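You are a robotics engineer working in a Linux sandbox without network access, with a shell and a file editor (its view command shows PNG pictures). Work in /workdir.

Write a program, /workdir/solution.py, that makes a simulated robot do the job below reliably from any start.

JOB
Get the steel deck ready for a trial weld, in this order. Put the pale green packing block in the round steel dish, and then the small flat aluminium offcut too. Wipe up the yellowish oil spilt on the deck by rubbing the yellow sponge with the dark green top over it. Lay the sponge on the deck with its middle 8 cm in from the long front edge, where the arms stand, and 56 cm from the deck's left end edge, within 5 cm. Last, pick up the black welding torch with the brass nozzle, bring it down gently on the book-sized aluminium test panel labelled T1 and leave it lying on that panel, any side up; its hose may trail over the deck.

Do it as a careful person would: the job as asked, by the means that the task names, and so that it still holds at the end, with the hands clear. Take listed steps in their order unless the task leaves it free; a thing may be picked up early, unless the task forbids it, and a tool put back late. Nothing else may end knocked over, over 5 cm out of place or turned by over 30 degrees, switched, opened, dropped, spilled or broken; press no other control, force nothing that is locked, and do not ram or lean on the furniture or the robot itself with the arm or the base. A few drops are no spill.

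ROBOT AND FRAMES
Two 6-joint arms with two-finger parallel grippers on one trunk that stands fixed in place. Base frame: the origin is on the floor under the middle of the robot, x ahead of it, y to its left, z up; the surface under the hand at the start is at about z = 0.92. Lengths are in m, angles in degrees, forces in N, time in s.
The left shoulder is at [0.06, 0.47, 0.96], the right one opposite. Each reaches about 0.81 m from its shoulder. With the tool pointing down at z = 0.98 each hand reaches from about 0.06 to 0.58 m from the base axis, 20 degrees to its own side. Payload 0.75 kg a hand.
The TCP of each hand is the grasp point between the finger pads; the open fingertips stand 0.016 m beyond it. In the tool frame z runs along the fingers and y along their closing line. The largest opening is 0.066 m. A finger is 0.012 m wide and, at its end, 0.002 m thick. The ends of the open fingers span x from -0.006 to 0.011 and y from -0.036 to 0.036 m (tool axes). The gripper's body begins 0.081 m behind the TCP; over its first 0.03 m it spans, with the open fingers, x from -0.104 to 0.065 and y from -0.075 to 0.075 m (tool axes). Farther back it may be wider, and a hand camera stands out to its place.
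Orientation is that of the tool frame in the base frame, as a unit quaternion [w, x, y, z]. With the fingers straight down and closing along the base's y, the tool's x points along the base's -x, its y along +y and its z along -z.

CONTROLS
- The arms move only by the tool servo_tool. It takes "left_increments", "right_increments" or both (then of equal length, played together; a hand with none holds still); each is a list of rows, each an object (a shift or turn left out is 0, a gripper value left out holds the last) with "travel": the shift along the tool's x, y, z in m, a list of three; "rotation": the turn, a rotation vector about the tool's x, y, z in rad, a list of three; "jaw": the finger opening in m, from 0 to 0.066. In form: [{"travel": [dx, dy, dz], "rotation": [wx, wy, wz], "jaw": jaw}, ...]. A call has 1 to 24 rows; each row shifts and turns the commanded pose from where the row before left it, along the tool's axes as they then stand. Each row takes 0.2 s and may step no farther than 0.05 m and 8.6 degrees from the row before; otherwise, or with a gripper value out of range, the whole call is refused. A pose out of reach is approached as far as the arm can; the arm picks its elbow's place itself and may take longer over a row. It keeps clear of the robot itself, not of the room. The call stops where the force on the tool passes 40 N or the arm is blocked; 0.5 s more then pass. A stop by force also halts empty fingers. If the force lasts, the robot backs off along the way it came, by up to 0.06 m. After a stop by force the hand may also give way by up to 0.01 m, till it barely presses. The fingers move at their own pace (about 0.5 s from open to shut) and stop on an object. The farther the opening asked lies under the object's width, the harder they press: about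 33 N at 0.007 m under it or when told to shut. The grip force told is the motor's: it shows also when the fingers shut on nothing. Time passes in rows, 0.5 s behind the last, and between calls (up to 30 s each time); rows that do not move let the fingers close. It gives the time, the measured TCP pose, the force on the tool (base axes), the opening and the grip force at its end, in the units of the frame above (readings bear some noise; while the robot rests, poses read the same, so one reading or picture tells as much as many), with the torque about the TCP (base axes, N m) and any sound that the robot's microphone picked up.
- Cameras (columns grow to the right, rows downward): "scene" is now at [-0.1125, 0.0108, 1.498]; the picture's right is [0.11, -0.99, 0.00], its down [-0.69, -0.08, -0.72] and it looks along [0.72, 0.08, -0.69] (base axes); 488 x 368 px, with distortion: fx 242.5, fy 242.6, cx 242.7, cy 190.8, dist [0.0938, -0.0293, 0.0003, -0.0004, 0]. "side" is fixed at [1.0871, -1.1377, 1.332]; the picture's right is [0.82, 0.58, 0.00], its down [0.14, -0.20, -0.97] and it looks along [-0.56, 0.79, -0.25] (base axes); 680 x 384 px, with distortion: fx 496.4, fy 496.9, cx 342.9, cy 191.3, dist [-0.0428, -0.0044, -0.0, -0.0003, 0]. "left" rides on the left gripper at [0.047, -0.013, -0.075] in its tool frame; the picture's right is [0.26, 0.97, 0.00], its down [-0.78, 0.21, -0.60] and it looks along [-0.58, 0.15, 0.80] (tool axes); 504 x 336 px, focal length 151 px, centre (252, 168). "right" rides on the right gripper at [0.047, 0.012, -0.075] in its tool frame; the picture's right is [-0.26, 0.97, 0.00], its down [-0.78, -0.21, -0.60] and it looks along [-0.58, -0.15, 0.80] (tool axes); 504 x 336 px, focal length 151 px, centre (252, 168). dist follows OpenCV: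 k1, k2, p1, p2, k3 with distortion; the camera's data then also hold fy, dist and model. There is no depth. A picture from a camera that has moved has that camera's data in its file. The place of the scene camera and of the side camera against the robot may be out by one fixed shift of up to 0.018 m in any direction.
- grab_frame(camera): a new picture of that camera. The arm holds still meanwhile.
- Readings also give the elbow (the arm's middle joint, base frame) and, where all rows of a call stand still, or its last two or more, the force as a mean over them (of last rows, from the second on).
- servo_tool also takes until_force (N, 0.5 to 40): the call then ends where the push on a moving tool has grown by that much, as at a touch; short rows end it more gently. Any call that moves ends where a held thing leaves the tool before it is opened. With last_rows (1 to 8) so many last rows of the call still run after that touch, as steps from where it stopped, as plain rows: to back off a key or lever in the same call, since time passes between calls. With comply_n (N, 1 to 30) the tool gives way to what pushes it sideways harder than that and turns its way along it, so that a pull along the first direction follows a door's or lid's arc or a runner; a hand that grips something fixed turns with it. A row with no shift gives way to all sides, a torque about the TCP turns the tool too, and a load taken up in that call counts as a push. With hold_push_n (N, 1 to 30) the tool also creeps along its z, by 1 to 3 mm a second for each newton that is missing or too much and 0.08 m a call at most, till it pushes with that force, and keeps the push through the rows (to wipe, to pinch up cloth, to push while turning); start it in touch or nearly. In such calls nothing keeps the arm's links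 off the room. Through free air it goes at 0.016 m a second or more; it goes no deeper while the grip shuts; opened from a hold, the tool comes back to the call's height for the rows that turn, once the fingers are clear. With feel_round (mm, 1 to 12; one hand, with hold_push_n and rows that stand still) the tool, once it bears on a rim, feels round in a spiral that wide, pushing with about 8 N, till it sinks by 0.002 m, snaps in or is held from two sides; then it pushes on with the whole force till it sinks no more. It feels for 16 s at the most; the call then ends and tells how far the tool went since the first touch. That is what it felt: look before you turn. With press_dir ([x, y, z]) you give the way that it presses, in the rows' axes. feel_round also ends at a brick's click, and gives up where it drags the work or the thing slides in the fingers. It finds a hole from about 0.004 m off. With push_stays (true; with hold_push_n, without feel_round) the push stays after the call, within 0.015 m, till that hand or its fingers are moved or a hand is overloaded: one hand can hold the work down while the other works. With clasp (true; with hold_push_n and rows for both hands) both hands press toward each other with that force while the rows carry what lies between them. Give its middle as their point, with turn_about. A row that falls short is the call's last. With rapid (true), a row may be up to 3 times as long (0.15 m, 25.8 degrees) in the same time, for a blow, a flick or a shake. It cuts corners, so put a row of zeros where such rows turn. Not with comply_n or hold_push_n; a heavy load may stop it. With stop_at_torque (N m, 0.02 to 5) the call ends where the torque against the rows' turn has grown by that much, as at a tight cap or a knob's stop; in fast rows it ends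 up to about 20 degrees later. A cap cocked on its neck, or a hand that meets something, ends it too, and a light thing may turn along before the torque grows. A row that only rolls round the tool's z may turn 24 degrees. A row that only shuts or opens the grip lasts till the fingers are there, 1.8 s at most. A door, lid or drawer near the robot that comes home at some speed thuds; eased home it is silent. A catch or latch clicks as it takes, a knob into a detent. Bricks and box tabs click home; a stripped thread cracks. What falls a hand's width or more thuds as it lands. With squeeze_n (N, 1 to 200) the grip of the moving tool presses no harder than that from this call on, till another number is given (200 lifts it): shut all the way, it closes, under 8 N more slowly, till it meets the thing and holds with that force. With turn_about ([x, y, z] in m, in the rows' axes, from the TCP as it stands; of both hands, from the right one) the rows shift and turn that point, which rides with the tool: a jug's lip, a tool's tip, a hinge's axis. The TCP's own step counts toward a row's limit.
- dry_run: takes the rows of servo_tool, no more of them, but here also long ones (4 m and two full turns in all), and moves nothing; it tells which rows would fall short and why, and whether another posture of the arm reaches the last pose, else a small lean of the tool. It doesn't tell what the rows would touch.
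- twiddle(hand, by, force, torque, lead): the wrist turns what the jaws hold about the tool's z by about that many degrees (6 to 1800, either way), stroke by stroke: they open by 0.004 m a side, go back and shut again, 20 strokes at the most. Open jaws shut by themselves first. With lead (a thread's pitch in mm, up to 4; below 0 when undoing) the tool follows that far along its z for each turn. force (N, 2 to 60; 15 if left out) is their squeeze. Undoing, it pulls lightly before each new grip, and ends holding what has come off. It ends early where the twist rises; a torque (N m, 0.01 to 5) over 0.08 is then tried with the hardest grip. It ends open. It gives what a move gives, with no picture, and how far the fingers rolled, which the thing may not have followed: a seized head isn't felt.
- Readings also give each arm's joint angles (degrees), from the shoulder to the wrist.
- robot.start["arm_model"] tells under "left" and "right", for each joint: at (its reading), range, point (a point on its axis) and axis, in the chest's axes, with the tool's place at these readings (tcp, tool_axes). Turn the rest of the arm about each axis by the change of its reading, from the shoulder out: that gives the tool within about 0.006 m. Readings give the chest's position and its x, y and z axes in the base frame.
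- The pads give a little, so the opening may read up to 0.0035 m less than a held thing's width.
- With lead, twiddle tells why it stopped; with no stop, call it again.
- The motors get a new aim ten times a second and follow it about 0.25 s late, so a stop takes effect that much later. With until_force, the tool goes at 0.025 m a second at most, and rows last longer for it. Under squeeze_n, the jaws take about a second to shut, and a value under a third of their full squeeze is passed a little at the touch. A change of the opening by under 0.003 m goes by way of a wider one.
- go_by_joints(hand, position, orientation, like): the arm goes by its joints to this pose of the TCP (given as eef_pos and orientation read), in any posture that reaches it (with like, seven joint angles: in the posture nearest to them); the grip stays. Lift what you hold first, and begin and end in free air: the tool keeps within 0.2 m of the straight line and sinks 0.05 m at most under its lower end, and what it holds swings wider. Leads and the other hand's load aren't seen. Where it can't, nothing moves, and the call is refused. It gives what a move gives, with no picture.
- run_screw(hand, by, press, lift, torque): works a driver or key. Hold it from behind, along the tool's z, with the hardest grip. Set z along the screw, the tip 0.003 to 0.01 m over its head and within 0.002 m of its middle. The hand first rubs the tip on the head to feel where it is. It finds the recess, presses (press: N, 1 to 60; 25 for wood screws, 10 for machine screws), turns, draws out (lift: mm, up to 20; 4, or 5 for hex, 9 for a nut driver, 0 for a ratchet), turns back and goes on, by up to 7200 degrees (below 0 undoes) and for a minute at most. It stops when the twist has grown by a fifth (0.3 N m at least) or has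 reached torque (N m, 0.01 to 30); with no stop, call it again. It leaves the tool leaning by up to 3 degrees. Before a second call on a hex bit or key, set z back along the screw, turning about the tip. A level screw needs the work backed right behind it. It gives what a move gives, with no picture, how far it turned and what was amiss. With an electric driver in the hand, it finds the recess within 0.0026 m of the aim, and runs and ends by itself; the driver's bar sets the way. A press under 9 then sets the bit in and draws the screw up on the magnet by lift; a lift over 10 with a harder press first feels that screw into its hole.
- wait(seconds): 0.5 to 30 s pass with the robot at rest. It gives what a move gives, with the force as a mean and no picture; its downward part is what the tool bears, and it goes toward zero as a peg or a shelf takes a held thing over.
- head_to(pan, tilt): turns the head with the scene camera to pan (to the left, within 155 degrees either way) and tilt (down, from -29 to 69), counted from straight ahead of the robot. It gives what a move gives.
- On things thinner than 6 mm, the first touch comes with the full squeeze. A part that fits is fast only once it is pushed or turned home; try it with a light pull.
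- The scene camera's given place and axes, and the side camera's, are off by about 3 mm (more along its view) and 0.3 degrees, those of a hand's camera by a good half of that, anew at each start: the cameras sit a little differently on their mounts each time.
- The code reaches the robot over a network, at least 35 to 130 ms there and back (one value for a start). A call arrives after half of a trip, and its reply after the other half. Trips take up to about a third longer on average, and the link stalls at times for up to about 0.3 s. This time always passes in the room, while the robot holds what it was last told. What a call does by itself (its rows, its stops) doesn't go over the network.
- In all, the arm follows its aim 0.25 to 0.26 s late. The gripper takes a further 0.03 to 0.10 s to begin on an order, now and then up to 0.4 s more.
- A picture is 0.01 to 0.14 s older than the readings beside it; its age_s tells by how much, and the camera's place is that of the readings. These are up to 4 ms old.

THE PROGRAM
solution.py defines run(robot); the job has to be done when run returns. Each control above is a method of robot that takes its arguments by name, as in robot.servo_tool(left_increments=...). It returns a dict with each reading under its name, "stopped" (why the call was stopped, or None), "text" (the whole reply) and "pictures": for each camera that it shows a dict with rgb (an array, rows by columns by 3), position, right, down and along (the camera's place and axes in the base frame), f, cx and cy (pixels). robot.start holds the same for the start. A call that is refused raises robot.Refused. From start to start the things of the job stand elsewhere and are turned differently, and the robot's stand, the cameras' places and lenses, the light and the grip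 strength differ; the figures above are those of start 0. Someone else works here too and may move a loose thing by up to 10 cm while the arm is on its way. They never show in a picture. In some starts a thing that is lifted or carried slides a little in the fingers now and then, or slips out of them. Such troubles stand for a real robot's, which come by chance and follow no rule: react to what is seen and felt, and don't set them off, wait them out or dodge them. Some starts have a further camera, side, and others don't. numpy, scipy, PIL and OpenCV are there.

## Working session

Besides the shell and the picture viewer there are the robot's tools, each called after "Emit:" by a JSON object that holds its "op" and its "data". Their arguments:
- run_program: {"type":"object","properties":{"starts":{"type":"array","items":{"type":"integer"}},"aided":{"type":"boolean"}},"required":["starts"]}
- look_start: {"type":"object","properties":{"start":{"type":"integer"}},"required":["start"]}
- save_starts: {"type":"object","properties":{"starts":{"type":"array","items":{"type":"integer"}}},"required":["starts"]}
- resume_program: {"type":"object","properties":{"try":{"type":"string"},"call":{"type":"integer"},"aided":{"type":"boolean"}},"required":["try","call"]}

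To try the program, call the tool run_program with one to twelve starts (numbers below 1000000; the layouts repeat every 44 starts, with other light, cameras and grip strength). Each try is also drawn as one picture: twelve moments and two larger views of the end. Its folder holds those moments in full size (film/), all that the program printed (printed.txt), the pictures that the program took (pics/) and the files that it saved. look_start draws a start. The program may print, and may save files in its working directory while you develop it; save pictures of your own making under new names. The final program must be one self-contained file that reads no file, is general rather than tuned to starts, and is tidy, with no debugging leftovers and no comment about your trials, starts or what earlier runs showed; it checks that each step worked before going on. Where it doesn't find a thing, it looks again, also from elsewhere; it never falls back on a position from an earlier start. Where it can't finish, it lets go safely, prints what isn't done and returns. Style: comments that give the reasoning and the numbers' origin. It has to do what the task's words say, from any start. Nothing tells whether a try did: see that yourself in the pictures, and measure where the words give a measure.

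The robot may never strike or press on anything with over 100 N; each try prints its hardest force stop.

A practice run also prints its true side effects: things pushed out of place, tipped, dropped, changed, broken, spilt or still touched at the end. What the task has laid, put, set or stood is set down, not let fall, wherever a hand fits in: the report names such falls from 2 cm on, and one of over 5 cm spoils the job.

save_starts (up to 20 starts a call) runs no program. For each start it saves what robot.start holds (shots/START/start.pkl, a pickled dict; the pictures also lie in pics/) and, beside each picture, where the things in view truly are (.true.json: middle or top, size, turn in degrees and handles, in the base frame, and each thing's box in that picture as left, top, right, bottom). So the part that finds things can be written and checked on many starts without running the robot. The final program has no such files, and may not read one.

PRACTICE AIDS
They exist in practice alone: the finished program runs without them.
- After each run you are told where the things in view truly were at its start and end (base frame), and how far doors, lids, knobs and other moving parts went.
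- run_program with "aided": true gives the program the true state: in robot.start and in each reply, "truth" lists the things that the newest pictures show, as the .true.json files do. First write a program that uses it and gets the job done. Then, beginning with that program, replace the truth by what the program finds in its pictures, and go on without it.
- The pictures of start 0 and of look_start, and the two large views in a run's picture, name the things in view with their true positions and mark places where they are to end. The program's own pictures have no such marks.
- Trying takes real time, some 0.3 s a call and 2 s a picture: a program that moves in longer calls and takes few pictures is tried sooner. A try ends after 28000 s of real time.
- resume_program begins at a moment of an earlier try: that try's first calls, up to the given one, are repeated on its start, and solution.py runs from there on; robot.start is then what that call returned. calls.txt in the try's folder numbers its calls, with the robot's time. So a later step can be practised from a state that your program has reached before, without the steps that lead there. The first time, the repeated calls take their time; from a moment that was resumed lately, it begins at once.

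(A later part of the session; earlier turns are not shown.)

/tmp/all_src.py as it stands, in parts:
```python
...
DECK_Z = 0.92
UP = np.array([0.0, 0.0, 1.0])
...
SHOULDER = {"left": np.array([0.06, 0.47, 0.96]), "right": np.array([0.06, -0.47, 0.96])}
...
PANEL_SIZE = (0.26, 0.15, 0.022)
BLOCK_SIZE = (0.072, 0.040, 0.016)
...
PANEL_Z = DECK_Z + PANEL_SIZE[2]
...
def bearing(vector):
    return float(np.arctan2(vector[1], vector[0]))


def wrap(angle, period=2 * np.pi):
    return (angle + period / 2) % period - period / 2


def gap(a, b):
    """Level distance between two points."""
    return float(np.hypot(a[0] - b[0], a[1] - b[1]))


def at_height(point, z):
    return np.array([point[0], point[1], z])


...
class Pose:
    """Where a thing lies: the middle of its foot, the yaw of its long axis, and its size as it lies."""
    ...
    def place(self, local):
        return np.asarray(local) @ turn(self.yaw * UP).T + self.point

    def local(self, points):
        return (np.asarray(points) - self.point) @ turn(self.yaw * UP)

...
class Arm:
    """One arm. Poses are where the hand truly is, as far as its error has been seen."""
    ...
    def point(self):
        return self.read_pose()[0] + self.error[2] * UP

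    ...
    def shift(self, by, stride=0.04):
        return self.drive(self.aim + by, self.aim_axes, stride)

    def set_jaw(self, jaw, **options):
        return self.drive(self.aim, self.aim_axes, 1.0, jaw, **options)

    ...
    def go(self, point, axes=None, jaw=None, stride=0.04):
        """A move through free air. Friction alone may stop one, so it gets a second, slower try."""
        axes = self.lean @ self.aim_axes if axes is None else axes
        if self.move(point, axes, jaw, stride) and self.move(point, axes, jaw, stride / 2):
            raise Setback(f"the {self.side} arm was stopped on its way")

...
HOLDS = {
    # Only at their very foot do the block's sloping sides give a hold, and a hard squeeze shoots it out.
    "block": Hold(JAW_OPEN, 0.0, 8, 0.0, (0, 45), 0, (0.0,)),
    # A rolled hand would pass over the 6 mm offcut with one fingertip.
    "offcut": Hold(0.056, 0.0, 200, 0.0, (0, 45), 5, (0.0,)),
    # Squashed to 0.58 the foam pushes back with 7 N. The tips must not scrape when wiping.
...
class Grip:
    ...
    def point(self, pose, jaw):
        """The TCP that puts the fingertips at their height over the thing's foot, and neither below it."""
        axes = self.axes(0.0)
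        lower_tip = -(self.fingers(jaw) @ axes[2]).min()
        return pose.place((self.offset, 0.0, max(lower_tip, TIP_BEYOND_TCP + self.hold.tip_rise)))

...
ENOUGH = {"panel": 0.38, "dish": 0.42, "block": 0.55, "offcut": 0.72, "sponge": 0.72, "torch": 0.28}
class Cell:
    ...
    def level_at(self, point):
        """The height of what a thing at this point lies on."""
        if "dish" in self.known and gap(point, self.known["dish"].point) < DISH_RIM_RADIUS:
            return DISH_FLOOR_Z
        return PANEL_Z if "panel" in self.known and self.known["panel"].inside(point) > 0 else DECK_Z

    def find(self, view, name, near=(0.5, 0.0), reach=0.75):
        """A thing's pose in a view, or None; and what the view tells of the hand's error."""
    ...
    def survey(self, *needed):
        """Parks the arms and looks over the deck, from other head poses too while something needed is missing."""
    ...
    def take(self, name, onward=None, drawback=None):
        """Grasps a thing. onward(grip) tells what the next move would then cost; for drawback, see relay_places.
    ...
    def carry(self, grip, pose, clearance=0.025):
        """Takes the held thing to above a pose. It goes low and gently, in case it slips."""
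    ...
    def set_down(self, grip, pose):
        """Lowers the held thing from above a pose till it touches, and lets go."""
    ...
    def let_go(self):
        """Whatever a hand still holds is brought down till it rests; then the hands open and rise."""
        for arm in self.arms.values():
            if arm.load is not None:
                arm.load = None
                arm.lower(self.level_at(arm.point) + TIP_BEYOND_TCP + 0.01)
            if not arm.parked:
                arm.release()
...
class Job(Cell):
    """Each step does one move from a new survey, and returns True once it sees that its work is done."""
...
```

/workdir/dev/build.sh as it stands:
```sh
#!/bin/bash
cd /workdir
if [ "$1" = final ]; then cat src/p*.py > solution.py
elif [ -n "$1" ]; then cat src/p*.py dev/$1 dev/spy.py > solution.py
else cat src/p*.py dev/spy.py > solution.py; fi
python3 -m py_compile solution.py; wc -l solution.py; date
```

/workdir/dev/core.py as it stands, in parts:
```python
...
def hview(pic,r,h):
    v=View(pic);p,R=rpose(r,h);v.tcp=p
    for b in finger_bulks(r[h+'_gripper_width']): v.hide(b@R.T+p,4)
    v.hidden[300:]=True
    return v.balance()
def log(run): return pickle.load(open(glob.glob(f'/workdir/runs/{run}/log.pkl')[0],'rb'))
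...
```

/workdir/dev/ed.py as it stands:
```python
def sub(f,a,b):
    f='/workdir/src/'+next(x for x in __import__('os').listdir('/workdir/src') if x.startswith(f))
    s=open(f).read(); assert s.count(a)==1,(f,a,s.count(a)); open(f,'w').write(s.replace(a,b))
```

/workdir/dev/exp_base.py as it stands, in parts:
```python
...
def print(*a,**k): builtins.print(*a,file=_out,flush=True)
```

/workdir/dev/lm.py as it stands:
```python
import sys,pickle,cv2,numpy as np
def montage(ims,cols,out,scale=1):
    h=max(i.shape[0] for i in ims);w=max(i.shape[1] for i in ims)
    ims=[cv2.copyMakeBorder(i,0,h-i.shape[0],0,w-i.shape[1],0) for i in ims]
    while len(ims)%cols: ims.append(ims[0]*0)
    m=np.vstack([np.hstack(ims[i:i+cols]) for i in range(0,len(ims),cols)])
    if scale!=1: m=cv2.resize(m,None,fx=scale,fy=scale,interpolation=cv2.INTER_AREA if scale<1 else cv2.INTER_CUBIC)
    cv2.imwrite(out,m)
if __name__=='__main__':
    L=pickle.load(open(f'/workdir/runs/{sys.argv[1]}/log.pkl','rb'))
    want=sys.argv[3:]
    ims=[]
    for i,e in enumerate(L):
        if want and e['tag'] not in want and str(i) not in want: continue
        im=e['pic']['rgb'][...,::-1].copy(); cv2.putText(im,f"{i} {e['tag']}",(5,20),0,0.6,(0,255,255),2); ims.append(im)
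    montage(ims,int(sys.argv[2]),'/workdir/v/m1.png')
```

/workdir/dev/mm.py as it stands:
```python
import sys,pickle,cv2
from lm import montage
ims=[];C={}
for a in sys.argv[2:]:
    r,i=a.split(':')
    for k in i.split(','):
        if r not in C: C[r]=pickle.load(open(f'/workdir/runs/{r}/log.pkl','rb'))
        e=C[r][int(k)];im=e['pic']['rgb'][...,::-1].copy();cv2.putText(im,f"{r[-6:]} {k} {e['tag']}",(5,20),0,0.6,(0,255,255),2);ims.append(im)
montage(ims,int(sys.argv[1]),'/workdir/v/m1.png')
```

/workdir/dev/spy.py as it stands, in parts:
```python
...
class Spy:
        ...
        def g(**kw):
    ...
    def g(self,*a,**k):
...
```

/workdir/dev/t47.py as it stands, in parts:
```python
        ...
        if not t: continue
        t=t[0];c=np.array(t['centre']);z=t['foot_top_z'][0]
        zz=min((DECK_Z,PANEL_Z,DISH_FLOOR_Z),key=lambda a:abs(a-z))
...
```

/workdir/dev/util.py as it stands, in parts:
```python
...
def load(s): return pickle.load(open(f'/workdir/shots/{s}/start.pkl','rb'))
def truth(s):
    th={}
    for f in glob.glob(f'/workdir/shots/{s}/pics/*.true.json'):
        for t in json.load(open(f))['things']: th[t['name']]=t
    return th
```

```bash
cd /workdir; grep -l "block" dev/e*.py; ls runs | head -40 | tr '\n' ' '; for f in dev/e3.py dev/e4.py; do echo "== $f"; head -50 $f | cut -c1-170; done
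```

```text
dev/e2.py
dev/e3.py
dev/e4.py
dev/e5.py
dev/e6.py
004_start0 005_start19 005_start4 005_start9 006_start4 007_start19 008_start19 009_start16 009_start3 010_start4 010_start42 011_start19 011_start4 011_start42 012_start19 013_start19 013_start4 014_start44 014_start46 014_start47 014_start48 014_start52 014_start54 014_start60 014_start61 014_start67 014_start71 014_start74 014_start87 015_start46 015_start52 015_start54 015_start60 015_start67 015_start87 016_start4 016_start48 016_start71 016_start9 017_start104 == dev/e3.py
def run(robot):
    b=Bot(robot)
    for h in SH: b.go(h,[.27,SH[h][1],1.15],toolR(0))
    b.r=robot.head_to(pan=0,tilt=48); b.pic('scene','home')
    T=dict(b.truth); h='right'
    yaw=(T['packing block']['yaw']+60)%180-60
    for k,(name,jaw) in enumerate([('packing block',.064),('aluminium offcut',.05)]):
        c=np.array(b.truth[name]['centre'])
        b.go(h,[c[0],c[1],1.05],toolR(yaw),jaw); settle(b,h,[c[0],c[1],.995]); b.show(h,'hover'); b.pic(h,'hover')
        down(b,h,.06,5); still(b,h); b.pic(h,'touch')
        b.go(h,b.cmd[h][0]+[0,0,.002]); b.show(h,'up2')
        still(b,h,0.0,1,'shut'); b.pic(h,'shut')
        b.go(h,b.cmd[h][0]+[0,0,.05]); b.show(h,'lift'); b.pic(h,'lift'); print(b.truth[name])
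        g=[.29,T['steel deck']['top'][1]+.17-.08*k]
        b.go(h,[g[0],g[1],1.0],toolR(60)); settle(b,h,[g[0],g[1],.975]); b.show(h,'over');  b.pic(h,'over'); print(b.truth[name])
        down(b,h,.06,4); still(b,h); b.pic(h,'set'); print(b.truth[name])
        still(b,h,b.r[h+'_gripper_width']+.012,2,'open')
        b.go(h,b.cmd[h][0]+[0,0,.06]); b.show(h,'lift'); b.pic(h,'left'); print(b.truth[name])
    b.go(h,[.27,-.47,1.15],toolR(0)); b.pic('scene','end')
    b.save()
== dev/e4.py
def tr(robot,n): return robot.truth[n]
def run(robot):
    A={h:Arm(robot,h) for h in SIDES}
    def park(a): a.move([.27,SHOULDER[a.side][1],1.15],tool_axes(0))
    def scene(tag): robot.tag=tag; return View(robot.grab_frame(camera='scene')['pictures']['scene']).balance()
    for a in A.values(): park(a)
    robot.head_to(pan=0,tilt=48); scene('home')
    dk=np.array(tr(robot,'steel deck')['top'])
    a=A['right']
    for k,(name,jaw) in enumerate([('packing block',.064),('aluminium offcut',.05)]):
        c=np.array(tr(robot,name)['centre']); b=bearing(c-SHOULDER['right']); yaw=b+wrap(np.radians(tr(robot,name)['yaw'])-b,np.pi)
        a.move(at_height(c,1.05),tool_axes(yaw),jaw); a.move(at_height(c,.995)); a.settle(at_height(c,.995)); robot.tag='hover'; a.look()
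        a.shift(-.06*UP,.004,until_force=5); a.set_jaw(0); a.shift(.06*UP)
        g=np.array([dk[0]-.3+.1*k,-.62,1.02]); a.move(g,tool_axes(-1.2)); a.move(at_height(g,.975)); a.shift(-.06*UP,.004,until_force=5); a.set_jaw(a.jaw+.015); a.shift(.
    park(a)
    # sponge
    v=scene('sp'); P=max((fit_shape(v,p,SPONGE_SHAPE,DECK_Z) for p in green_patches(v,False)),key=lambda r:r[0])[1]
    a=A['left']; oil=dk+[-.135,.18,0]; pitch=np.radians(25)
    b=bearing(P.point-SHOULDER['left'])
    for back in (.08,.055,.04):
        yaw=b+wrap(P.yaw-b,np.pi); R=tool_axes(yaw,pitch); g=at_height(P.point,DECK_Z+.026)
        a.move(g-back*R[:,2],R,JAW_OPEN); a.settle(g-back*R[:,2],.0015)
        robot.tag='splook'; v=a.look(); o,P,err=max((fit_shape(v,p,SPONGE_SHAPE,DECK_Z) for p in green_patches(v,False)),key=lambda r:r[0]); a.error+=err
        note('sponge',o,P.point,np.degrees(P.yaw),np.degrees(a.error[:2]),a.error[2],a.point)
    g=at_height(P.point,DECK_Z+.026); a.settle(g-.035*R[:,2],.001); a.shift(g-a.point,.006); a.settle(g); robot.tag='spat'; a.look(); note(tr(robot,'sponge'))
    a.set_jaw(.045); a.look(); note(tr(robot,'sponge'))
    a.shift(.05*UP); a.look(); note(tr(robot,'sponge'))
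    b=bearing(oil-SHOULDER['left']); R=tool_axes(b,pitch)
    a.move(at_height(oil,1.0),R); a.move(at_height(oil,.97))
    for rep in range(3):
        a.move(at_height(oil,.965)); a.shift(-.05*UP,.004,until_force=4); robot.tag='wipe0'; a.look(); note(tr(robot,'sponge'))
        f=heading(b); l=heading(b+np.pi/2); o=a.aim.copy(); rows=[]
        for u,w in [(0,.04),(0,-.04),(0,.04),(0,-.04),(0,0)]: rows+=a.rows(o+u*f+w*l,a.aim_axes,.02)
        a.play(rows,hold_push_n=4,press_dir=(-UP@a.aim_axes).tolist()); a.aim=a.read_pose()[0]; robot.tag='wipe1'; a.look(); note(tr(robot,'sponge'))
        a.shift(.05*UP); a.move(at_height(oil,1.02)-.12*f); a.look(); park(a); scene('wiped'); a.move(at_height(oil,1.0),R)
    goal=dk+[-.28,.19,0]; a.move(at_height(goal,1.0),tool_axes(bearing(goal-SHOULDER['left']),pitch)); a.move(at_height(goal,.965)); a.shift(-.05*UP,.004,until_force=4)
    a.set_jaw(JAW_OPEN); a.shift(-.06*a.axes[:,2]); park(a); scene('laid')
```

```bash
cd /workdir; cat > dev/e12.py <<'E'
def run(robot):
    job=Job(robot)
    for sq in (8,4,14,8,4,14,22):
        HOLDS['block']=HOLDS['block']._replace(squeeze=sq)
        try:
            job.survey('panel','dish','block')
            grip,_=job.take('block',lambda g: 0.0 if g.side=='right' else 50.0) if 0 else job.take('block')
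            arm=job.arms[grip.side];t0=arm.reading['clock'];ws=[arm.jaw]
            P=job.known['panel'];yaw=arm.yaw;out=bearing(P.point-SHOULDER[grip.side])
            try:
                for k in range(10):
                    job.carry(grip,Pose(P.place((0.035*(-1)**k,-0.0,PANEL_SIZE[2])),yaw+0.5*(-1)**k,BLOCK_SIZE),0.015);ws.append(arm.jaw)
                    arm.go(arm.point+(0,0,.012)+0.0*UP,stride=0.015) if k%3==0 else None
                pose=Pose(at_height(P.point,PANEL_Z),yaw,BLOCK_SIZE);job.carry(grip,pose);job.set_down(grip,pose)
            finally:
                print('sq',sq,'p%.0f'%np.degrees(grip.pitch),'%.0fs'%(arm.reading['clock']-t0),np.round(np.array(ws+[arm.jaw])*1000,1).tolist())
        except Setback as e:
            print('sq',sq,e);job.let_go()
E
dev/build.sh e12.py
```

```text
1729 solution.py
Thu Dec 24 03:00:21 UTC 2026
```

Emit:
{"op": "run_program", "data": {"starts": [104,47,105], "aided": true}}

```text
start 104: the program ran to its end; ended at 446 s after 367 calls; force stops 0; side effects: sponge was laid on the spill, not wiped over it; picture: runs/019_start104/film.png
truly, at the start (base frame, m): packing block middle [0.428, -0.189, 0.95], turned 77.0 degrees; steel parts dish middle [0.431, 0.262, 0.941], turned -106.0 degrees; aluminium offcut middle [0.453, -0.082, 0.945], turned 77.0 degrees; sponge middle [0.636, 0.214, 0.936]; steel deck top [0.62, -0.1, 0.92], turned -90.0 degrees; welding torch middle [0.691, -0.242, 0.938], turned -90.0 degrees; aluminium test panel middle [0.422, -0.126, 0.931], turned 77.0 degrees; brass earth block middle [0.556, -0.84, 0.958], turned -90.0 degrees; rubber pad middle [0.55, -0.84, 0.923], turned -88.0 degrees; pliers middle [0.392, 0.499, 0.928], turned -90.0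 degrees
truly, at the end (base frame, m): packing block middle [0.421, -0.123, 0.953], turned 49.0 degrees; steel parts dish middle [0.431, 0.262, 0.941], turned -106.0 degrees; aluminium offcut middle [0.46, -0.082, 0.945], turned 89.0 degrees; sponge middle [0.636, 0.214, 0.936]; steel deck top [0.62, -0.1, 0.92], turned -90.0 degrees; welding torch middle [0.691, -0.242, 0.938], turned -90.0 degrees; aluminium test panel middle [0.421, -0.126, 0.931], turned 77.0 degrees; gas nozzle middle [0.591, -0.151, 0.93], turned -90.0 degrees; pliers middle [0.392, 0.499, 0.928], turned -90.0 degrees
truly, parts that move: torch trigger slides from 0 (shut) to 5 (open) mm: -0 at the start, -0 to -0 on the way, -0 at the end
sq 8 p0 44s [38.3, 38.3, 38.3, 38.3, 38.3, 36.9, 36.7, 36.7, 36.7, 35.8, 35.8, 47.9]
sq 4 p10 45s [38.5, 38.5, 38.5, 38.5, 38.2, 38.2, 38.2, 38.2, 38.2, 38.2, 38.2, 48.1]
sq 14 p10 44s [38.0, 38.0, 37.1, 36.7, 36.7, 36.7, 36.7, 36.7, 36.7, 36.7, 36.7, 47.7]
sq 8 p5 44s [38.2, 38.2, 38.2, 38.2, 38.2, 37.4, 37.3, 37.4, 37.3, 37.3, 37.3, 47.9]
sq 4 p5 20s [38.9, 38.9, 38.9, 38.9, 38.9, 38.9, 38.3, 38.2]
sq 4 the right hand lost its grip
sq 14 p0 43s [38.3, 38.3, 38.3, 38.3, 38.3, 38.3, 38.3, 38.3, 38.3, 38.3, 38.2, 47.9]
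sq 22 p5 44s [38.5, 38.7, 38.7, 38.5, 38.5, 38.5, 38.5, 38.5, 38.5, 38.5, 38.5, 47.5]

start 47: the program ran to its end; ended at 360 s after 289 calls; force stops 0; side effects: sponge was laid on the spill, not wiped over it; picture: runs/019_start47/film.png
truly, at the start (base frame, m): packing block middle [0.325, -0.389, 0.95], turned 20.0 degrees; steel parts dish middle [0.385, 0.108, 0.941], turned -166.0 degrees; aluminium offcut middle [0.429, -0.352, 0.945], turned 20.0 degrees; sponge middle [0.636, -0.002, 0.936]; steel deck top [0.62, -0.3, 0.92], turned -90.0 degrees; welding torch middle [0.691, -0.442, 0.938], turned -90.0 degrees; aluminium test panel middle [0.375, -0.35, 0.931], turned 20.0 degrees; pliers middle [0.392, 0.299, 0.928], turned -90.0 degrees; gas nozzle middle [0.591, -0.351, 0.93], turned -90.0 degrees
truly, at the end (base frame, m): packing block middle [0.373, -0.352, 0.954], turned 4.0 degrees; steel parts dish middle [0.385, 0.108, 0.941], turned -166.0 degrees; aluminium offcut middle [0.43, -0.354, 0.945], turned 20.0 degrees; sponge middle [0.636, -0.002, 0.936]; steel deck top [0.62, -0.3, 0.92], turned -90.0 degrees; welding torch middle [0.691, -0.442, 0.938], turned -90.0 degrees; aluminium test panel middle [0.375, -0.353, 0.931], turned 20.0 degrees; gas nozzle middle [0.591, -0.351, 0.93], turned -90.0 degrees; pliers middle [0.392, 0.299, 0.928], turned -90.0 degrees; torch trigger middle [0.713, -0.452, 0.939], slid to -0.0 (shut 0.0, open 0.005)
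truly, parts that move: torch trigger slides from 0 (shut) to 5 (open) mm: -0 at the start, -0 to -0 on the way, -0 at the end
sq 8 p0 7s [38.9, 38.9, 27.4]
sq 8 the right hand lost its grip
sq 4 p0 1s [39.2, 39.5]
sq 4 the right hand lost its grip
sq 14 p0 30s [38.9, 38.9, 38.9, 38.9, 38.9, 38.9, 38.9, 38.9, 38.9, 38.9, 38.9, 23.2]
sq 14 the right hand lost its grip
sq 8 p0 39s [39.2, 39.2, 39.2, 39.2, 39.2, 39.2, 39.2, 39.2, 39.2, 39.2, 38.4, 47.6]
sq 4 p0 41s [39.8, 39.5, 39.5, 39.5, 39.5, 39.5, 39.5, 39.5, 39.5, 39.5, 39.5, 47.6]
sq 14 p0 41s [39.2, 39.2, 39.2, 39.2, 39.2, 39.2, 39.2, 39.2, 38.9, 38.9, 38.9, 48.2]
sq 22 p0 39s [38.9, 38.9, 38.9, 38.9, 38.9, 38.9, 38.6, 38.6, 38.6, 38.6, 38.6, 47.6]

start 105: the program ran to its end; ended at 394 s after 311 calls; force stops 0; side effects: shim block doesn't lie flat; sponge was laid on the spill, not wiped over it; picture: runs/019_start105/film.png
truly, at the start (base frame, m): packing block middle [0.403, -0.366, 0.95], turned 87.0 degrees; steel parts dish middle [0.313, 0.092, 0.941], turned 170.0 degrees; aluminium offcut middle [0.408, -0.256, 0.945], turned 87.0 degrees; sponge middle [0.526, 0.141, 0.936]; steel deck top [0.57, -0.3, 0.92], turned -90.0 degrees; welding torch middle [0.641, -0.442, 0.938], turned -90.0 degrees; aluminium test panel middle [0.386, -0.305, 0.931], turned 87.0 degrees; pliers middle [0.342, 0.299, 0.928], turned -90.0 degrees; gas nozzle middle [0.541, -0.351, 0.93], turned -90.0 degrees; torch trigger middle [0.663, -0.452, 0.939], slid to -0.0 (shut 0.0, open 0.005); scouring pad middle [0.66, 0.19, 0.925], turned -78.0 degrees
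truly, at the end (base frame, m): packing block middle [0.392, -0.304, 0.954], turned 89.0 degrees; steel parts dish middle [0.313, 0.092, 0.941], turned 170.0 degrees; aluminium offcut middle [0.413, -0.254, 0.945], turned 88.0 degrees; sponge middle [0.526, 0.141, 0.936]; steel deck top [0.57, -0.3, 0.92], turned -90.0 degrees; welding torch middle [0.641, -0.442, 0.938], turned -90.0 degrees; aluminium test panel middle [0.39, -0.305, 0.931], turned 87.0 degrees; gas nozzle middle [0.541, -0.351, 0.93], turned -90.0 degrees; pliers middle [0.342, 0.299, 0.928], turned -90.0 degrees; torch trigger middle [0.663, -0.452, 0.939], slid to -0.0 (shut 0.0, open 0.005); nozzle reamer middle [0.814, -0.334, 0.929], turned -86.0 degrees
truly, parts that move: torch trigger slides from 0 (shut) to 5 (open) mm: -0 at the start, -0 to -0 on the way, -0 at the end
sq 8 p0 40s [39.3, 39.3, 39.3, 39.3, 39.3, 39.3, 39.3, 39.3, 39.3, 39.3, 39.3, 48.2]
sq 4 the block has moved
sq 14 p15 40s [38.5, 38.5, 38.5, 38.5, 38.5, 38.5, 38.5, 38.5, 38.5, 38.5, 38.5, 48.3]
sq 8 p0 40s [39.3, 39.3, 39.3, 39.3, 39.3, 39.3, 39.3, 39.3, 39.3, 39.3, 39.3, 48.2]
sq 4 p0 39s [39.8, 39.8, 39.8, 39.8, 39.8, 39.8, 39.8, 39.8, 39.8, 39.8, 39.8, 47.6]
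sq 14 p0 40s [39.1, 39.1, 39.1, 39.1, 39.1, 39.1, 39.1, 39.1, 39.1, 39.1, 39.1, 48.2]
sq 22 p0 39s [39.1, 39.1, 39.1, 39.1, 39.1, 39.1, 39.1, 39.1, 39.1, 39.1, 39.1, 48.0]
```

```bash
cd /workdir; cat > dev/e12.py <<'E'
_shut=Arm.shut
UPBY=[0.0]
def shut2(self,jaw,squeeze,thing):
    z=self.point[2]
    for _ in range(10):
        if self.point[2]>z+UPBY[0]-0.0005: break
        self.shift(0.003*UP)
    _shut(self,jaw,8,thing); w=self.jaw
    self.set_jaw(jaw,squeeze_n=squeeze); self.set_jaw(jaw)
    print('   up %.1f w %.1f -> %.1f g %.1f'%((self.point[2]-z)*1000,w*1000,self.jaw*1000,self.grip_force))
Arm.shut=shut2
def run(robot):
    job=Job(robot)
    for sq,up in ((20,0),(20,0),(20,0),(20,0),(200,0),(200,0),(20,0.002),(200,0.002)):
        HOLDS['block']=HOLDS['block']._replace(squeeze=sq);UPBY[0]=up
        try:
            job.survey('panel','dish','block')
            grip,_=job.take('block')
            arm=job.arms[grip.side];t0=arm.reading['clock'];ws=[arm.jaw]
            P=job.known['panel'];yaw=arm.yaw
            try:
                for k in range(10):
                    job.carry(grip,Pose(P.place((0.035*(-1)**k,-0.0,PANEL_SIZE[2])),yaw+0.5*(-1)**k,BLOCK_SIZE),0.015);ws.append(arm.jaw)
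                pose=Pose(P.place((-0.06 if P.local(np.array(robot.truth['aluminium offcut']['centre']))[0]>0 else 0.06,0,PANEL_SIZE[2])),yaw,BLOCK_SIZE);job.carry(grip,pose);job.set_down(grip,pose)
            finally:
                print('sq',sq,'p%.0f'%np.degrees(grip.pitch),'%.0fs'%(arm.reading['clock']-t0),np.round(np.array(ws+[arm.jaw])*1000,1).tolist())
        except Setback as e:
            print('sq',sq,e);job.let_go()
E
dev/build.sh e12.py
```

```text
1739 solution.py
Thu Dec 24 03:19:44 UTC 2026
```

Emit:
{"op": "run_program", "data": {"starts": [104,47,90], "aided": true}}

```text
start 104: the program ran to its end; ended at 430 s after 362 calls; force stops 0; side effects: sponge was laid on the spill, not wiped over it; picture: runs/020_start104/film.png
truly, at the start (base frame, m): packing block middle [0.428, -0.189, 0.95], turned 77.0 degrees; steel parts dish middle [0.431, 0.262, 0.941], turned -106.0 degrees; aluminium offcut middle [0.453, -0.082, 0.945], turned 77.0 degrees; sponge middle [0.636, 0.214, 0.936]; steel deck top [0.62, -0.1, 0.92], turned -90.0 degrees; welding torch middle [0.691, -0.242, 0.938], turned -90.0 degrees; aluminium test panel middle [0.422, -0.126, 0.931], turned 77.0 degrees; brass earth block middle [0.556, -0.84, 0.958], turned -90.0 degrees; rubber pad middle [0.55, -0.84, 0.923], turned -88.0 degrees; pliers middle [0.392, 0.499, 0.928], turned -90.0 degrees
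truly, at the end (base frame, m): packing block middle [0.423, -0.18, 0.95], turned 76.0 degrees; steel parts dish middle [0.431, 0.262, 0.941], turned -106.0 degrees; aluminium offcut middle [0.459, -0.084, 0.945], turned 92.0 degrees; sponge middle [0.636, 0.214, 0.936]; steel deck top [0.62, -0.1, 0.92], turned -90.0 degrees; welding torch middle [0.691, -0.242, 0.938], turned -90.0 degrees; aluminium test panel middle [0.42, -0.126, 0.931], turned 77.0 degrees; gas nozzle middle [0.591, -0.151, 0.93], turned -90.0 degrees; pliers middle [0.392, 0.499, 0.928], turned -90.0 degrees; torch trigger middle [0.713, -0.252, 0.939], slid to -0.0 (shut 0.0, open 0.005)
truly, parts that move: torch trigger slides from 0 (shut) to 5 (open) mm: -0 at the start, -0 to -0 on the way, -0 at the end
   up -0.3 w 38.3 -> 38.0 g 18.2
sq 20 p0 44s [38.0, 38.0, 38.0, 36.7, 36.7, 36.7, 36.7, 36.2, 35.3, 35.1, 35.1, 47.9]
   up -0.3 w 38.3 -> 38.0 g 18.5
sq 20 p0 43s [38.0, 37.1, 37.1, 37.1, 37.1, 37.1, 37.1, 37.1, 37.1, 37.1, 37.1, 47.9]
sq 20 the block has moved
   up -0.5 w 38.3 -> 38.0 g 18.5
sq 20 p15 43s [38.0, 38.0, 37.8, 37.8, 37.6, 37.6, 37.4, 37.4, 37.3, 37.3, 37.3, 48.1]
   up -0.5 w 38.9 -> 38.0 g 31.2
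sq 200 p0 40s [38.0, 37.4, 37.4, 37.4, 37.4, 37.4, 37.4, 31.5, 31.1, 31.0, 30.4, 47.9]
   up -0.3 w 38.5 -> 37.8 g 32.4
sq 200 p0 44s [37.8, 37.3, 37.3, 37.3, 37.3, 37.3, 37.3, 37.3, 37.3, 37.3, 37.3, 48.1]
   up 3.8 w 35.6 -> 34.9 g 18.0
sq 20 the fingers have a poor hold of the block
   up 3.7 w 35.5 -> 34.6 g 30.0
sq 200 the fingers have a poor hold of the block

start 47: the program ran to its end; ended at 368 s after 294 calls; force stops 0; side effects: sponge was laid on the spill, not wiped over it; picture: runs/020_start47/film.png
truly, at the start (base frame, m): packing block middle [0.325, -0.389, 0.95], turned 20.0 degrees; steel parts dish middle [0.385, 0.108, 0.941], turned -166.0 degrees; aluminium offcut middle [0.429, -0.352, 0.945], turned 20.0 degrees; sponge middle [0.636, -0.002, 0.936]; steel deck top [0.62, -0.3, 0.92], turned -90.0 degrees; welding torch middle [0.691, -0.442, 0.938], turned -90.0 degrees; aluminium test panel middle [0.375, -0.35, 0.931], turned 20.0 degrees; pliers middle [0.392, 0.299, 0.928], turned -90.0 degrees; gas nozzle middle [0.591, -0.351, 0.93], turned -90.0 degrees
truly, at the end (base frame, m): packing block middle [0.319, -0.372, 0.95], turned 37.0 degrees; steel parts dish middle [0.385, 0.108, 0.941], turned -166.0 degrees; aluminium offcut middle [0.42, -0.344, 0.945], turned 20.0 degrees; sponge middle [0.636, -0.002, 0.936]; steel deck top [0.62, -0.3, 0.92], turned -90.0 degrees; welding torch middle [0.691, -0.442, 0.938], turned -90.0 degrees; aluminium test panel middle [0.376, -0.351, 0.931], turned 20.0 degrees; gas nozzle middle [0.591, -0.351, 0.93], turned -90.0 degrees; pliers middle [0.392, 0.299, 0.928], turned -90.0 degrees; torch trigger middle [0.713, -0.452, 0.939], slid to -0.0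 (shut 0.0, open 0.005)
truly, parts that move: torch trigger slides from 0 (shut) to 5 (open) mm: -0 at the start, -0 to -0 on the way, -0 at the end
   up -0.2 w 39.2 -> 38.6 g 17.0
sq 20 p0 15s [38.6, 38.6, 38.6, 38.6, 34.2, 34.2, 5.9]
sq 20 the right hand lost its grip
   up 0.1 w 39.5 -> 38.9 g 18.6
sq 20 p0 2s [38.9, 28.6]
sq 20 the right hand lost its grip
   up -0.2 w 39.2 -> 38.9 g 19.3
sq 20 p0 39s [38.9, 38.9, 38.6, 38.6, 38.6, 38.6, 38.6, 38.6, 38.6, 38.6, 38.6, 47.6]
   up -0.1 w 39.2 -> 38.6 g 18.9
sq 20 p0 18s [38.6, 38.6, 38.6, 38.6, 38.6, 38.6, 38.6, 7.3]
sq 20 the right hand lost its grip
   up 0.4 w 38.1 -> 37.2 g 31.3
sq 200 p0 35s [37.2, 37.2, 37.2, 37.2, 36.7, 36.7, 36.4, 36.4, 36.4, 36.4, 36.4, 48.4]
   up -0.4 w 38.9 -> 38.1 g 30.9
sq 200 p0 3s [38.1, 0.0]
sq 200 the right hand lost its grip
   up 2.1 w 37.5 -> 36.7 g 17.4
sq 20 p0 36s [36.7, 36.7, 35.6, 35.6, 35.6, 35.6, 35.6, 35.6, 35.6, 35.6, 35.6, 47.6]
   up 4.4 w 36.1 -> 35.0 g 29.7
sq 200 p0 2s [35.0, 0.0]
sq 200 the right hand lost its grip

start 90: the program ran to its end; ended at 339 s after 276 calls; force stops 0; side effects: sponge was laid on the spill, not wiped over it; picture: runs/020_start90/film.png
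truly, at the start (base frame, m): packing block middle [0.47, -0.479, 0.95], turned 91.0 degrees; steel parts dish middle [0.355, 0.084, 0.941], turned -162.0 degrees; aluminium offcut middle [0.468, -0.369, 0.945], turned 91.0 degrees; sponge middle [0.59, -0.011, 0.936]; steel deck top [0.62, -0.3, 0.92], turned -90.0 degrees; welding torch middle [0.691, -0.442, 0.938], turned -90.0 degrees; aluminium test panel middle [0.449, -0.419, 0.931], turned 91.0 degrees; pliers middle [0.392, 0.299, 0.928], turned -90.0 degrees; gas nozzle middle [0.59, -0.352, 0.93], turned -90.0 degrees
truly, at the end (base frame, m): packing block middle [0.435, -0.486, 0.95], turned 122.0 degrees; steel parts dish middle [0.355, 0.084, 0.941], turned -162.0 degrees; aluminium offcut middle [0.46, -0.361, 0.945], turned 102.0 degrees; sponge middle [0.59, -0.011, 0.936]; steel deck top [0.62, -0.3, 0.92], turned -90.0 degrees; welding torch middle [0.691, -0.442, 0.938], turned -90.0 degrees; aluminium test panel middle [0.448, -0.419, 0.931], turned 91.0 degrees; gas nozzle middle [0.59, -0.352, 0.93], turned -90.0 degrees; torch trigger middle [0.712, -0.453, 0.939], slid to -0.0 (shut 0.0, open 0.005); pliers middle [0.392, 0.299, 0.928], turned -90.0 degrees
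truly, parts that move: torch trigger slides from 0 (shut) to 5 (open) mm: -0 at the start, -0 to -0 on the way, -0 at the end
   up 0.2 w 39.2 -> 38.7 g 18.9
sq 20 p0 17s [38.7, 38.7, 38.7, 38.7, 38.7, 38.7, 31.5, 2.2]
sq 20 the right hand lost its grip
   up -0.2 w 38.9 -> 38.5 g 18.5
sq 20 p0 10s [38.5, 38.5, 38.5, 38.5, 21.3]
sq 20 the right hand lost its grip
   up 0.9 w 37.6 -> 37.2 g 18.6
sq 20 p0 4s [37.2, 26.6]
sq 20 the right hand lost its grip
   up -0.1 w 38.9 -> 38.5 g 18.3
sq 20 p0 36s [38.5, 38.5, 38.5, 38.5, 38.5, 38.5, 38.5, 38.5, 38.5, 38.5, 38.5, 48.4]
   up -0.2 w 38.7 -> 38.1 g 31.8
sq 200 p0 3s [38.1, 0.0]
sq 200 the right hand lost its grip
   up -0.1 w 38.9 -> 38.1 g 32.1
sq 200 p0 3s [38.1, 0.0]
sq 200 the right hand lost its grip
   up 4.7 w 35.6 -> 35.0 g 17.6
sq 20 p0 35s [35.0, 34.3, 34.3, 34.3, 34.3, 34.3, 34.3, 34.3, 34.3, 34.3, 34.3, 48.2]
   up 4.2 w 36.1 -> 35.0 g 31.2
sq 200 p0 2s [35.0, 0.0]
sq 200 the right hand lost its grip
```

```bash
cd /workdir; grep -v "^  #[0-9]* [0-9]\|^   truth\|^      oil" runs/018_start118/out.txt | awk '/put_in_dish offcut/{c=1} c' | cut -c1-150 | grep -v "^   known\|> sight\|> survey\|let_go" | awk '/find_offcut/{printf "%s %s; ", $2,$3; next} {print}' | cut -c1-220 | head -120
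```

```text
> put_in_dish offcut
  #55 PIC 6 scene survey:panel
      find_block 0.45 P(0.398,0.042,0.920,46 w40)
      find_block 0.48 P(0.377,0.040,0.942,45 w40)
> search_offcut
  #58 PIC 7 right sight:offcut
0.47 P(0.414,-0.376,0.920,-84; 0.38 P(0.408,-0.380,0.942,-87;   #61 PIC 8 right sight:offcut
0.45 P(0.376,-0.594,0.920,-87; 0.52 P(0.374,-0.593,0.942,-90;   #64 PIC 9 right sight:offcut
0.51 P(0.442,-0.594,0.920,-81; 0.60 P(0.443,-0.586,0.942,-84;   #67 PIC 10 right sight:offcut
0.53 P(0.650,-0.425,0.920,-48; 0.47 P(0.623,-0.361,0.942,-36;   #70 PIC 11 right sight:offcut
0.55 P(0.407,-0.321,0.920,-84; 0.55 P(0.369,-0.156,0.942,-90;   #73 PIC 12 right sight:offcut
0.38 P(0.328,-0.328,0.920,-87; 0.43 P(0.202,-0.540,0.942,0;   #76 PIC 13 right sight:offcut
0.38 P(0.299,-0.437,0.920,-87; 0.39 P(0.215,-0.653,0.942,-90; <! search_offcut can't see the offcut
<! put_in_dish can't see the offcut
> put_in_dish offcut
  #84 PIC 14 scene survey:panel
      find_block 0.48 P(0.397,0.041,0.920,44 w40)
      find_block 0.52 P(0.376,0.039,0.942,43 w40)
> search_offcut
  #87 PIC 15 right sight:offcut
0.35 P(0.212,-0.597,0.920,-90; 0.36 P(0.215,-0.621,0.942,-90;   #90 PIC 16 right sight:offcut
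0.49 P(0.414,-0.377,0.920,-84; 0.44 P(0.413,-0.588,0.942,-87;   #93 PIC 17 right sight:offcut
0.59 P(0.473,-0.544,0.920,3; 0.45 P(0.321,-0.537,0.942,-84;   #96 PIC 18 right sight:offcut
0.44 P(0.403,-0.594,0.920,-90; 0.50 P(0.376,-0.593,0.942,-90;   #99 PIC 19 right sight:offcut
0.46 P(0.415,-0.380,0.920,-84; 0.49 P(0.407,-0.381,0.942,-87;   #102 PIC 20 right sight:offcut
0.39 P(0.226,-0.404,0.920,-90; 0.42 P(0.453,-0.345,0.942,0;   #105 PIC 21 right sight:offcut
0.69 P(0.323,-0.493,0.920,-87; 0.54 P(0.195,-0.315,0.942,-90;   #108 PIC 22 right sight:offcut
0.67 P(0.309,-0.522,0.920,-84; 0.72 P(0.187,-0.399,0.942,-90;   #111 PIC 23 right sight:offcut
0.42 P(0.377,-0.595,0.920,-87; 0.48 P(0.373,-0.594,0.942,-90;   #114 PIC 24 right sight:offcut
0.49 P(0.425,-0.580,0.920,3; 0.61 P(0.442,-0.586,0.942,-84;   #117 PIC 25 right sight:offcut
0.52 P(0.649,-0.430,0.920,-42; 0.57 P(0.634,-0.370,0.942,-39;   #120 PIC 26 right sight:offcut
0.54 P(0.407,-0.321,0.920,-84; 0.52 P(0.554,-0.313,0.942,-87;   #123 PIC 27 right sight:offcut
0.40 P(0.428,-0.373,0.920,-84; 0.38 P(0.321,-0.333,0.942,-87;   #126 PIC 28 right sight:offcut
0.40 P(0.279,-0.341,0.920,3; 0.42 P(0.297,-0.482,0.942,-87; <! search_offcut can't see the offcut
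<! put_in_dish can't see the offcut
> put_in_dish offcut
  #134 PIC 29 scene survey:panel
      find_block 0.47 P(0.397,0.042,0.920,48 w40)
      find_block 0.51 P(0.376,0.039,0.942,46 w40)
> search_offcut
  #137 PIC 30 right sight:offcut
0.40 P(0.211,-0.614,0.920,-90; 0.37 P(0.212,-0.598,0.942,-90;   #140 PIC 31 right sight:offcut
0.48 P(0.414,-0.377,0.920,-84; 0.43 P(0.408,-0.380,0.942,-87;   #143 PIC 32 right sight:offcut
0.61 P(0.474,-0.544,0.920,3; 0.44 P(0.340,-0.578,0.942,3;   #146 PIC 33 right sight:offcut
0.47 P(0.404,-0.596,0.920,87; 0.54 P(0.374,-0.593,0.942,-87;   #149 PIC 34 right sight:offcut
0.49 P(0.415,-0.379,0.920,-84; 0.62 P(0.408,-0.380,0.942,-87;   #152 PIC 35 right sight:offcut
0.36 P(0.227,-0.405,0.920,-90; 0.35 P(0.430,-0.335,0.942,3;   #155 PIC 36 right sight:offcut
0.79 P(0.316,-0.415,0.920,-84; 0.53 P(0.195,-0.329,0.942,-87; < sight P(0.316,-0.415,0.920,-84 w24)
> take offcut .
<! take the offcut is out of reach
<! put_in_dish the offcut is out of reach
> put_in_dish offcut
  #163 PIC 37 scene survey:panel
      find_block 0.47 P(0.397,0.042,0.920,48 w40)
      find_block 0.49 P(0.379,0.039,0.942,39 w40)
> search_offcut
  #166 PIC 38 right sight:offcut
0.55 P(0.469,-0.377,0.920,3; 0.42 P(0.478,-0.358,0.942,0;   #169 PIC 39 right sight:offcut
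0.75 P(0.318,-0.435,0.920,-84; 0.57 P(0.198,-0.307,0.942,-90; < sight P(0.318,-0.435,0.920,-84 w24)
> take offcut .
<! take the offcut is out of reach
<! put_in_dish the offcut is out of reach
> put_in_dish offcut
  #177 PIC 40 scene survey:panel
      find_block 0.47 P(0.397,0.041,0.920,47 w40)
      find_block 0.52 P(0.379,0.039,0.942,40 w40)
> search_offcut
  #180 PIC 41 right sight:offcut
0.41 P(0.482,-0.406,0.920,0; 0.44 P(0.219,-0.598,0.942,87;   #183 PIC 42 right sight:offcut
0.70 P(0.204,-0.287,0.920,-90; 0.55 P(0.201,-0.307,0.942,-90;   #186 PIC 43 right sight:offcut
0.38 P(0.415,-0.378,0.920,-84; 0.38 P(0.489,-0.385,0.942,-3;   #189 PIC 44 right sight:offcut
0.42 P(0.348,-0.554,0.920,3; 0.40 P(0.300,-0.521,0.942,-84;   #192 PIC 45 right sight:offcut
0.59 P(0.411,-0.372,0.920,-87; 0.48 P(0.380,-0.591,0.942,-90;   #195 PIC 46 right sight:offcut
0.57 P(0.417,-0.381,0.920,-87; 0.91 P(0.411,-0.377,0.942,-87; < sight P(0.411,-0.377,0.942,-87 w24)
> take offcut .
  #198 PIC 47 right sight:offcut
0.43 P(0.247,-0.356,0.920,3; 0.61 P(0.571,-0.419,0.942,-3; > close_in right G(offcut right p25 r0 o0) 1.623
  #201 PIC 48 right sight:offcut
0.46 P(0.575,-0.383,0.920,0; 0.56 P(0.413,-0.285,0.942,81; < take (G(offcut right p25 r0 o0),8.605)
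> carry G(offcut right p25 r0 o0) P(0.309,0.039,0.934,55 w24)
  #218 PIC 49 right put_in:offcut
      find_dish 0.53 P(0.347,0.056,0.920,0)
< sight P(0.347,0.056,0.920,0)
      find_block 0.88 P(0.365,0.037,0.920,56 w40) [-0.9  1.4] -7.3
      find_block 0.85 P(0.366,0.033,0.942,58 w40) [-4.3 -1.7] 8.1
      find_block 0.88 P(0.363,0.053,0.934,56 w40) [6.9 3.2] 2.3
< sight P(0.363,0.053,0.934,56 w40)
> set_down G(offcut right p25 r0 o0) P(0.322,0.073,0.934,56 w24)
  #233 PIC 50 right put_in:offcut
      find_dish 0.55 P(0.349,0.054,0.920,0)
< sight P(0.349,0.054,0.920,0)
0.64 P(0.306,0.027,0.920,-90; 0.50 P(0.318,0.058,0.942,-30; 0.50 P(0.321,0.060,0.934,-33; < put_in_dish True
> wipe_and_lay
  #238 PIC 51 scene survey:oil
      find_block 0.46 P(0.400,0.044,0.920,48 w40)
      find_block 0.48 P(0.382,0.042,0.942,43 w40)
> take sponge . .
  #241 PIC 52 left sight:sponge
      find_sponge 0.83 P(0.501,0.099,0.920,69 w60) [-4.8  2.1] 11.9
      find_sponge 0.21 P(0.501,0.099,0.942,-111 w60) [-4.9  2.1] 33.6
< sight P(0.501,0.099,0.920,69 w60)
> close_in left G(sponge left p50 r0 o0) -1.916
  #246 PIC 53 left sight:sponge
      find_sponge 0.96 P(0.500,0.099,0.920,69 w60) [0.1 0. ] -0.4
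      find_sponge 0.31 P(0.523,0.108,0.942,-32 w60) [ 2.5 -9.4] 20.9
< sight P(0.500,0.099,0.920,69 w60)
  #251 PIC 54 left sight:sponge
      find_sponge 0.96 P(0.497,0.098,0.920,70 w60) [0.6 0.2] 1.0
      find_sponge 0.00 None
< sight P(0.497,0.098,0.920,70 w60)
  #256 PIC 55 left sight:sponge
      find_sponge 0.00 None
      find_sponge 0.16 P(0.495,0.078,0.942,107 w32) [-17.3  -1.8] 0.1
<! close_in the sponge isn't where it was
<! take the sponge isn't where it was
<! wipe_and_lay the sponge isn't where it was
> wipe_and_lay
  #264 PIC 56 scene survey:oil
      find_block 0.45 P(0.402,0.042,0.920,43 w40)
      find_block 0.49 P(0.381,0.039,0.942,42 w40)
```

```bash
cd /workdir/dev; python3 mm.py 3 018_start118:7,8,9,11,12,46,47,54,55
```

```text
(no output)
```

View /workdir/v/m1.png

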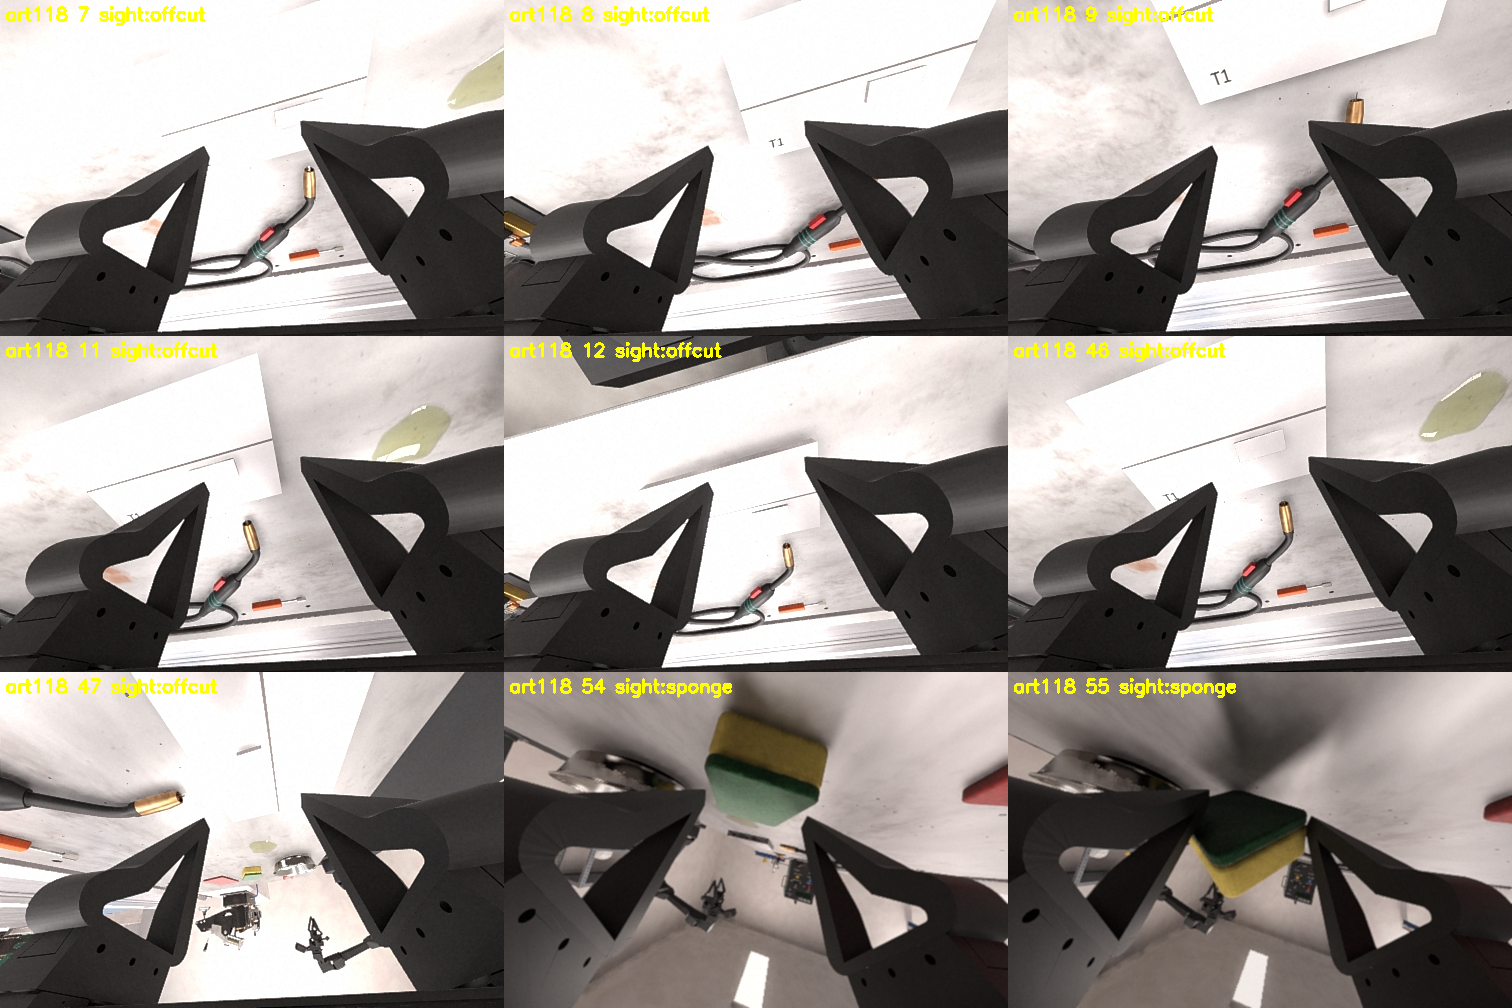

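```bash
cd /workdir/dev; cat > t49.py <<'E'
# cache offcut hand views
from core import *
C=[]
for f in sorted(glob.glob('/workdir/runs/01[478]*/log.pkl')):
    L=pickle.load(open(f,'rb'));run=f.split('/')[-2]
    for i,e in enumerate(L):
        if e['cam']=='scene' or e['tag']!='sight:offcut': continue
        T=dict(e['truth']);T.update({x['name']:x for x in e['seen'] or []})
        t=T['aluminium offcut'];z=t['foot_top_z'][0]
        if min(abs(z-DECK_Z),abs(z-PANEL_Z))>.002: continue
        C.append((run,i,e['cam'],e['pic'],e['r'],t,T['aluminium test panel'],T['steel deck'],T['steel parts dish']))
print(len(C));pickle.dump(C,open('/tmp/offc.pkl','wb'))
E
python3 t49.py; cat > t50.py <<'E'
from core import *
C=pickle.load(open('/tmp/offc.pkl','rb'))
sel=sys.argv[1]
class J(Cell):
    def __init__(s): s.known={};s.head_errors=[]
res=[]
for run,i,cam,pic,r,t,P,D,dish in C:
    if sel=='g' and '118' not in run or sel=='n' and '118' in run: continue
    j=J();c=np.array(t['centre']);v=hview(pic,r,cam)
    j.known['panel']=Pose(at_height(P['centre'],DECK_Z),np.radians(P['yaw']),PANEL_SIZE);j.head_corner=Pose(at_height(np.array(D['top'])+(-.36,.75,0),DECK_Z))
    j.known['dish']=Pose(at_height(dish['centre'],DECK_Z))
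    ENOUGH['offcut']=0.0
    sc=[]
    f0=find_offcut
    def f1(view,z,*a):
        s,p=f0(view,z,*a);sc.append((s-0.15*(p is not None and z!=j.level_at(p.point)),p));return s,p
    find_offcut=f1
    near=v.tcp+0.0 if gap(v.tcp,c)<.12 else (v.tcp+c)/2
    p,_=j.find(v,'offcut',near,.13);find_offcut=f0
    s=max(x[0] for x in sc if x[1] is p) if p is not None else 0
    ok=p is not None and gap(p.point,c)<.022 and abs(wrap(p.yaw-np.radians(t['yaw']),np.pi))<.2
    zok=p is not None and abs(p.point[2]-t['foot_top_z'][0])<.003
    clip=(v.rgb.min(2)>=250)[~v.hidden].mean()
    res.append((s,ok,zok));print(run[:3],run[9:],i,'%.2f'%s,'ok' if ok and zok else 'okZ' if ok else 'FALSE',(p.point*1000).round() if p is not None and not ok else '','clip %.2f'%clip,file=open('/tmp/t50_'+sel+'.txt','a' if len(res)>1 else 'w'))
R=np.array(res,float);g=(R[:,1]*R[:,2])>0
print(sel,len(R),'true',g.sum(),np.sort(R[g,0])[:12].round(2),np.percentile(R[g,0],[25,50]).round(2),'\n false',np.sort(R[~g,0])[::-1][:15].round(2))
E
(timeout 550 python3 t50.py n &) ; timeout 550 python3 t50.py g; sleep 1; wait
```

```text
213Traceback (most recent call last):
  File "/workdir/dev/t50.py", line 20, in <module>
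    s=max(x[0] for x in sc if x[1] is p) if p is not None else 0
      ~~~^^^^^^^^^^^^^^^^^^^^^^^^^^^^^^^
ValueError: max() iterable argument is empty
Traceback (most recent call last):
  File "/workdir/dev/t50.py", line 20, in <module>
    s=max(x[0] for x in sc if x[1] is p) if p is not None else 0
      ~~~^^^^^^^^^^^^^^^^^^^^^^^^^^^^^^^
ValueError: max() iterable argument is empty
```

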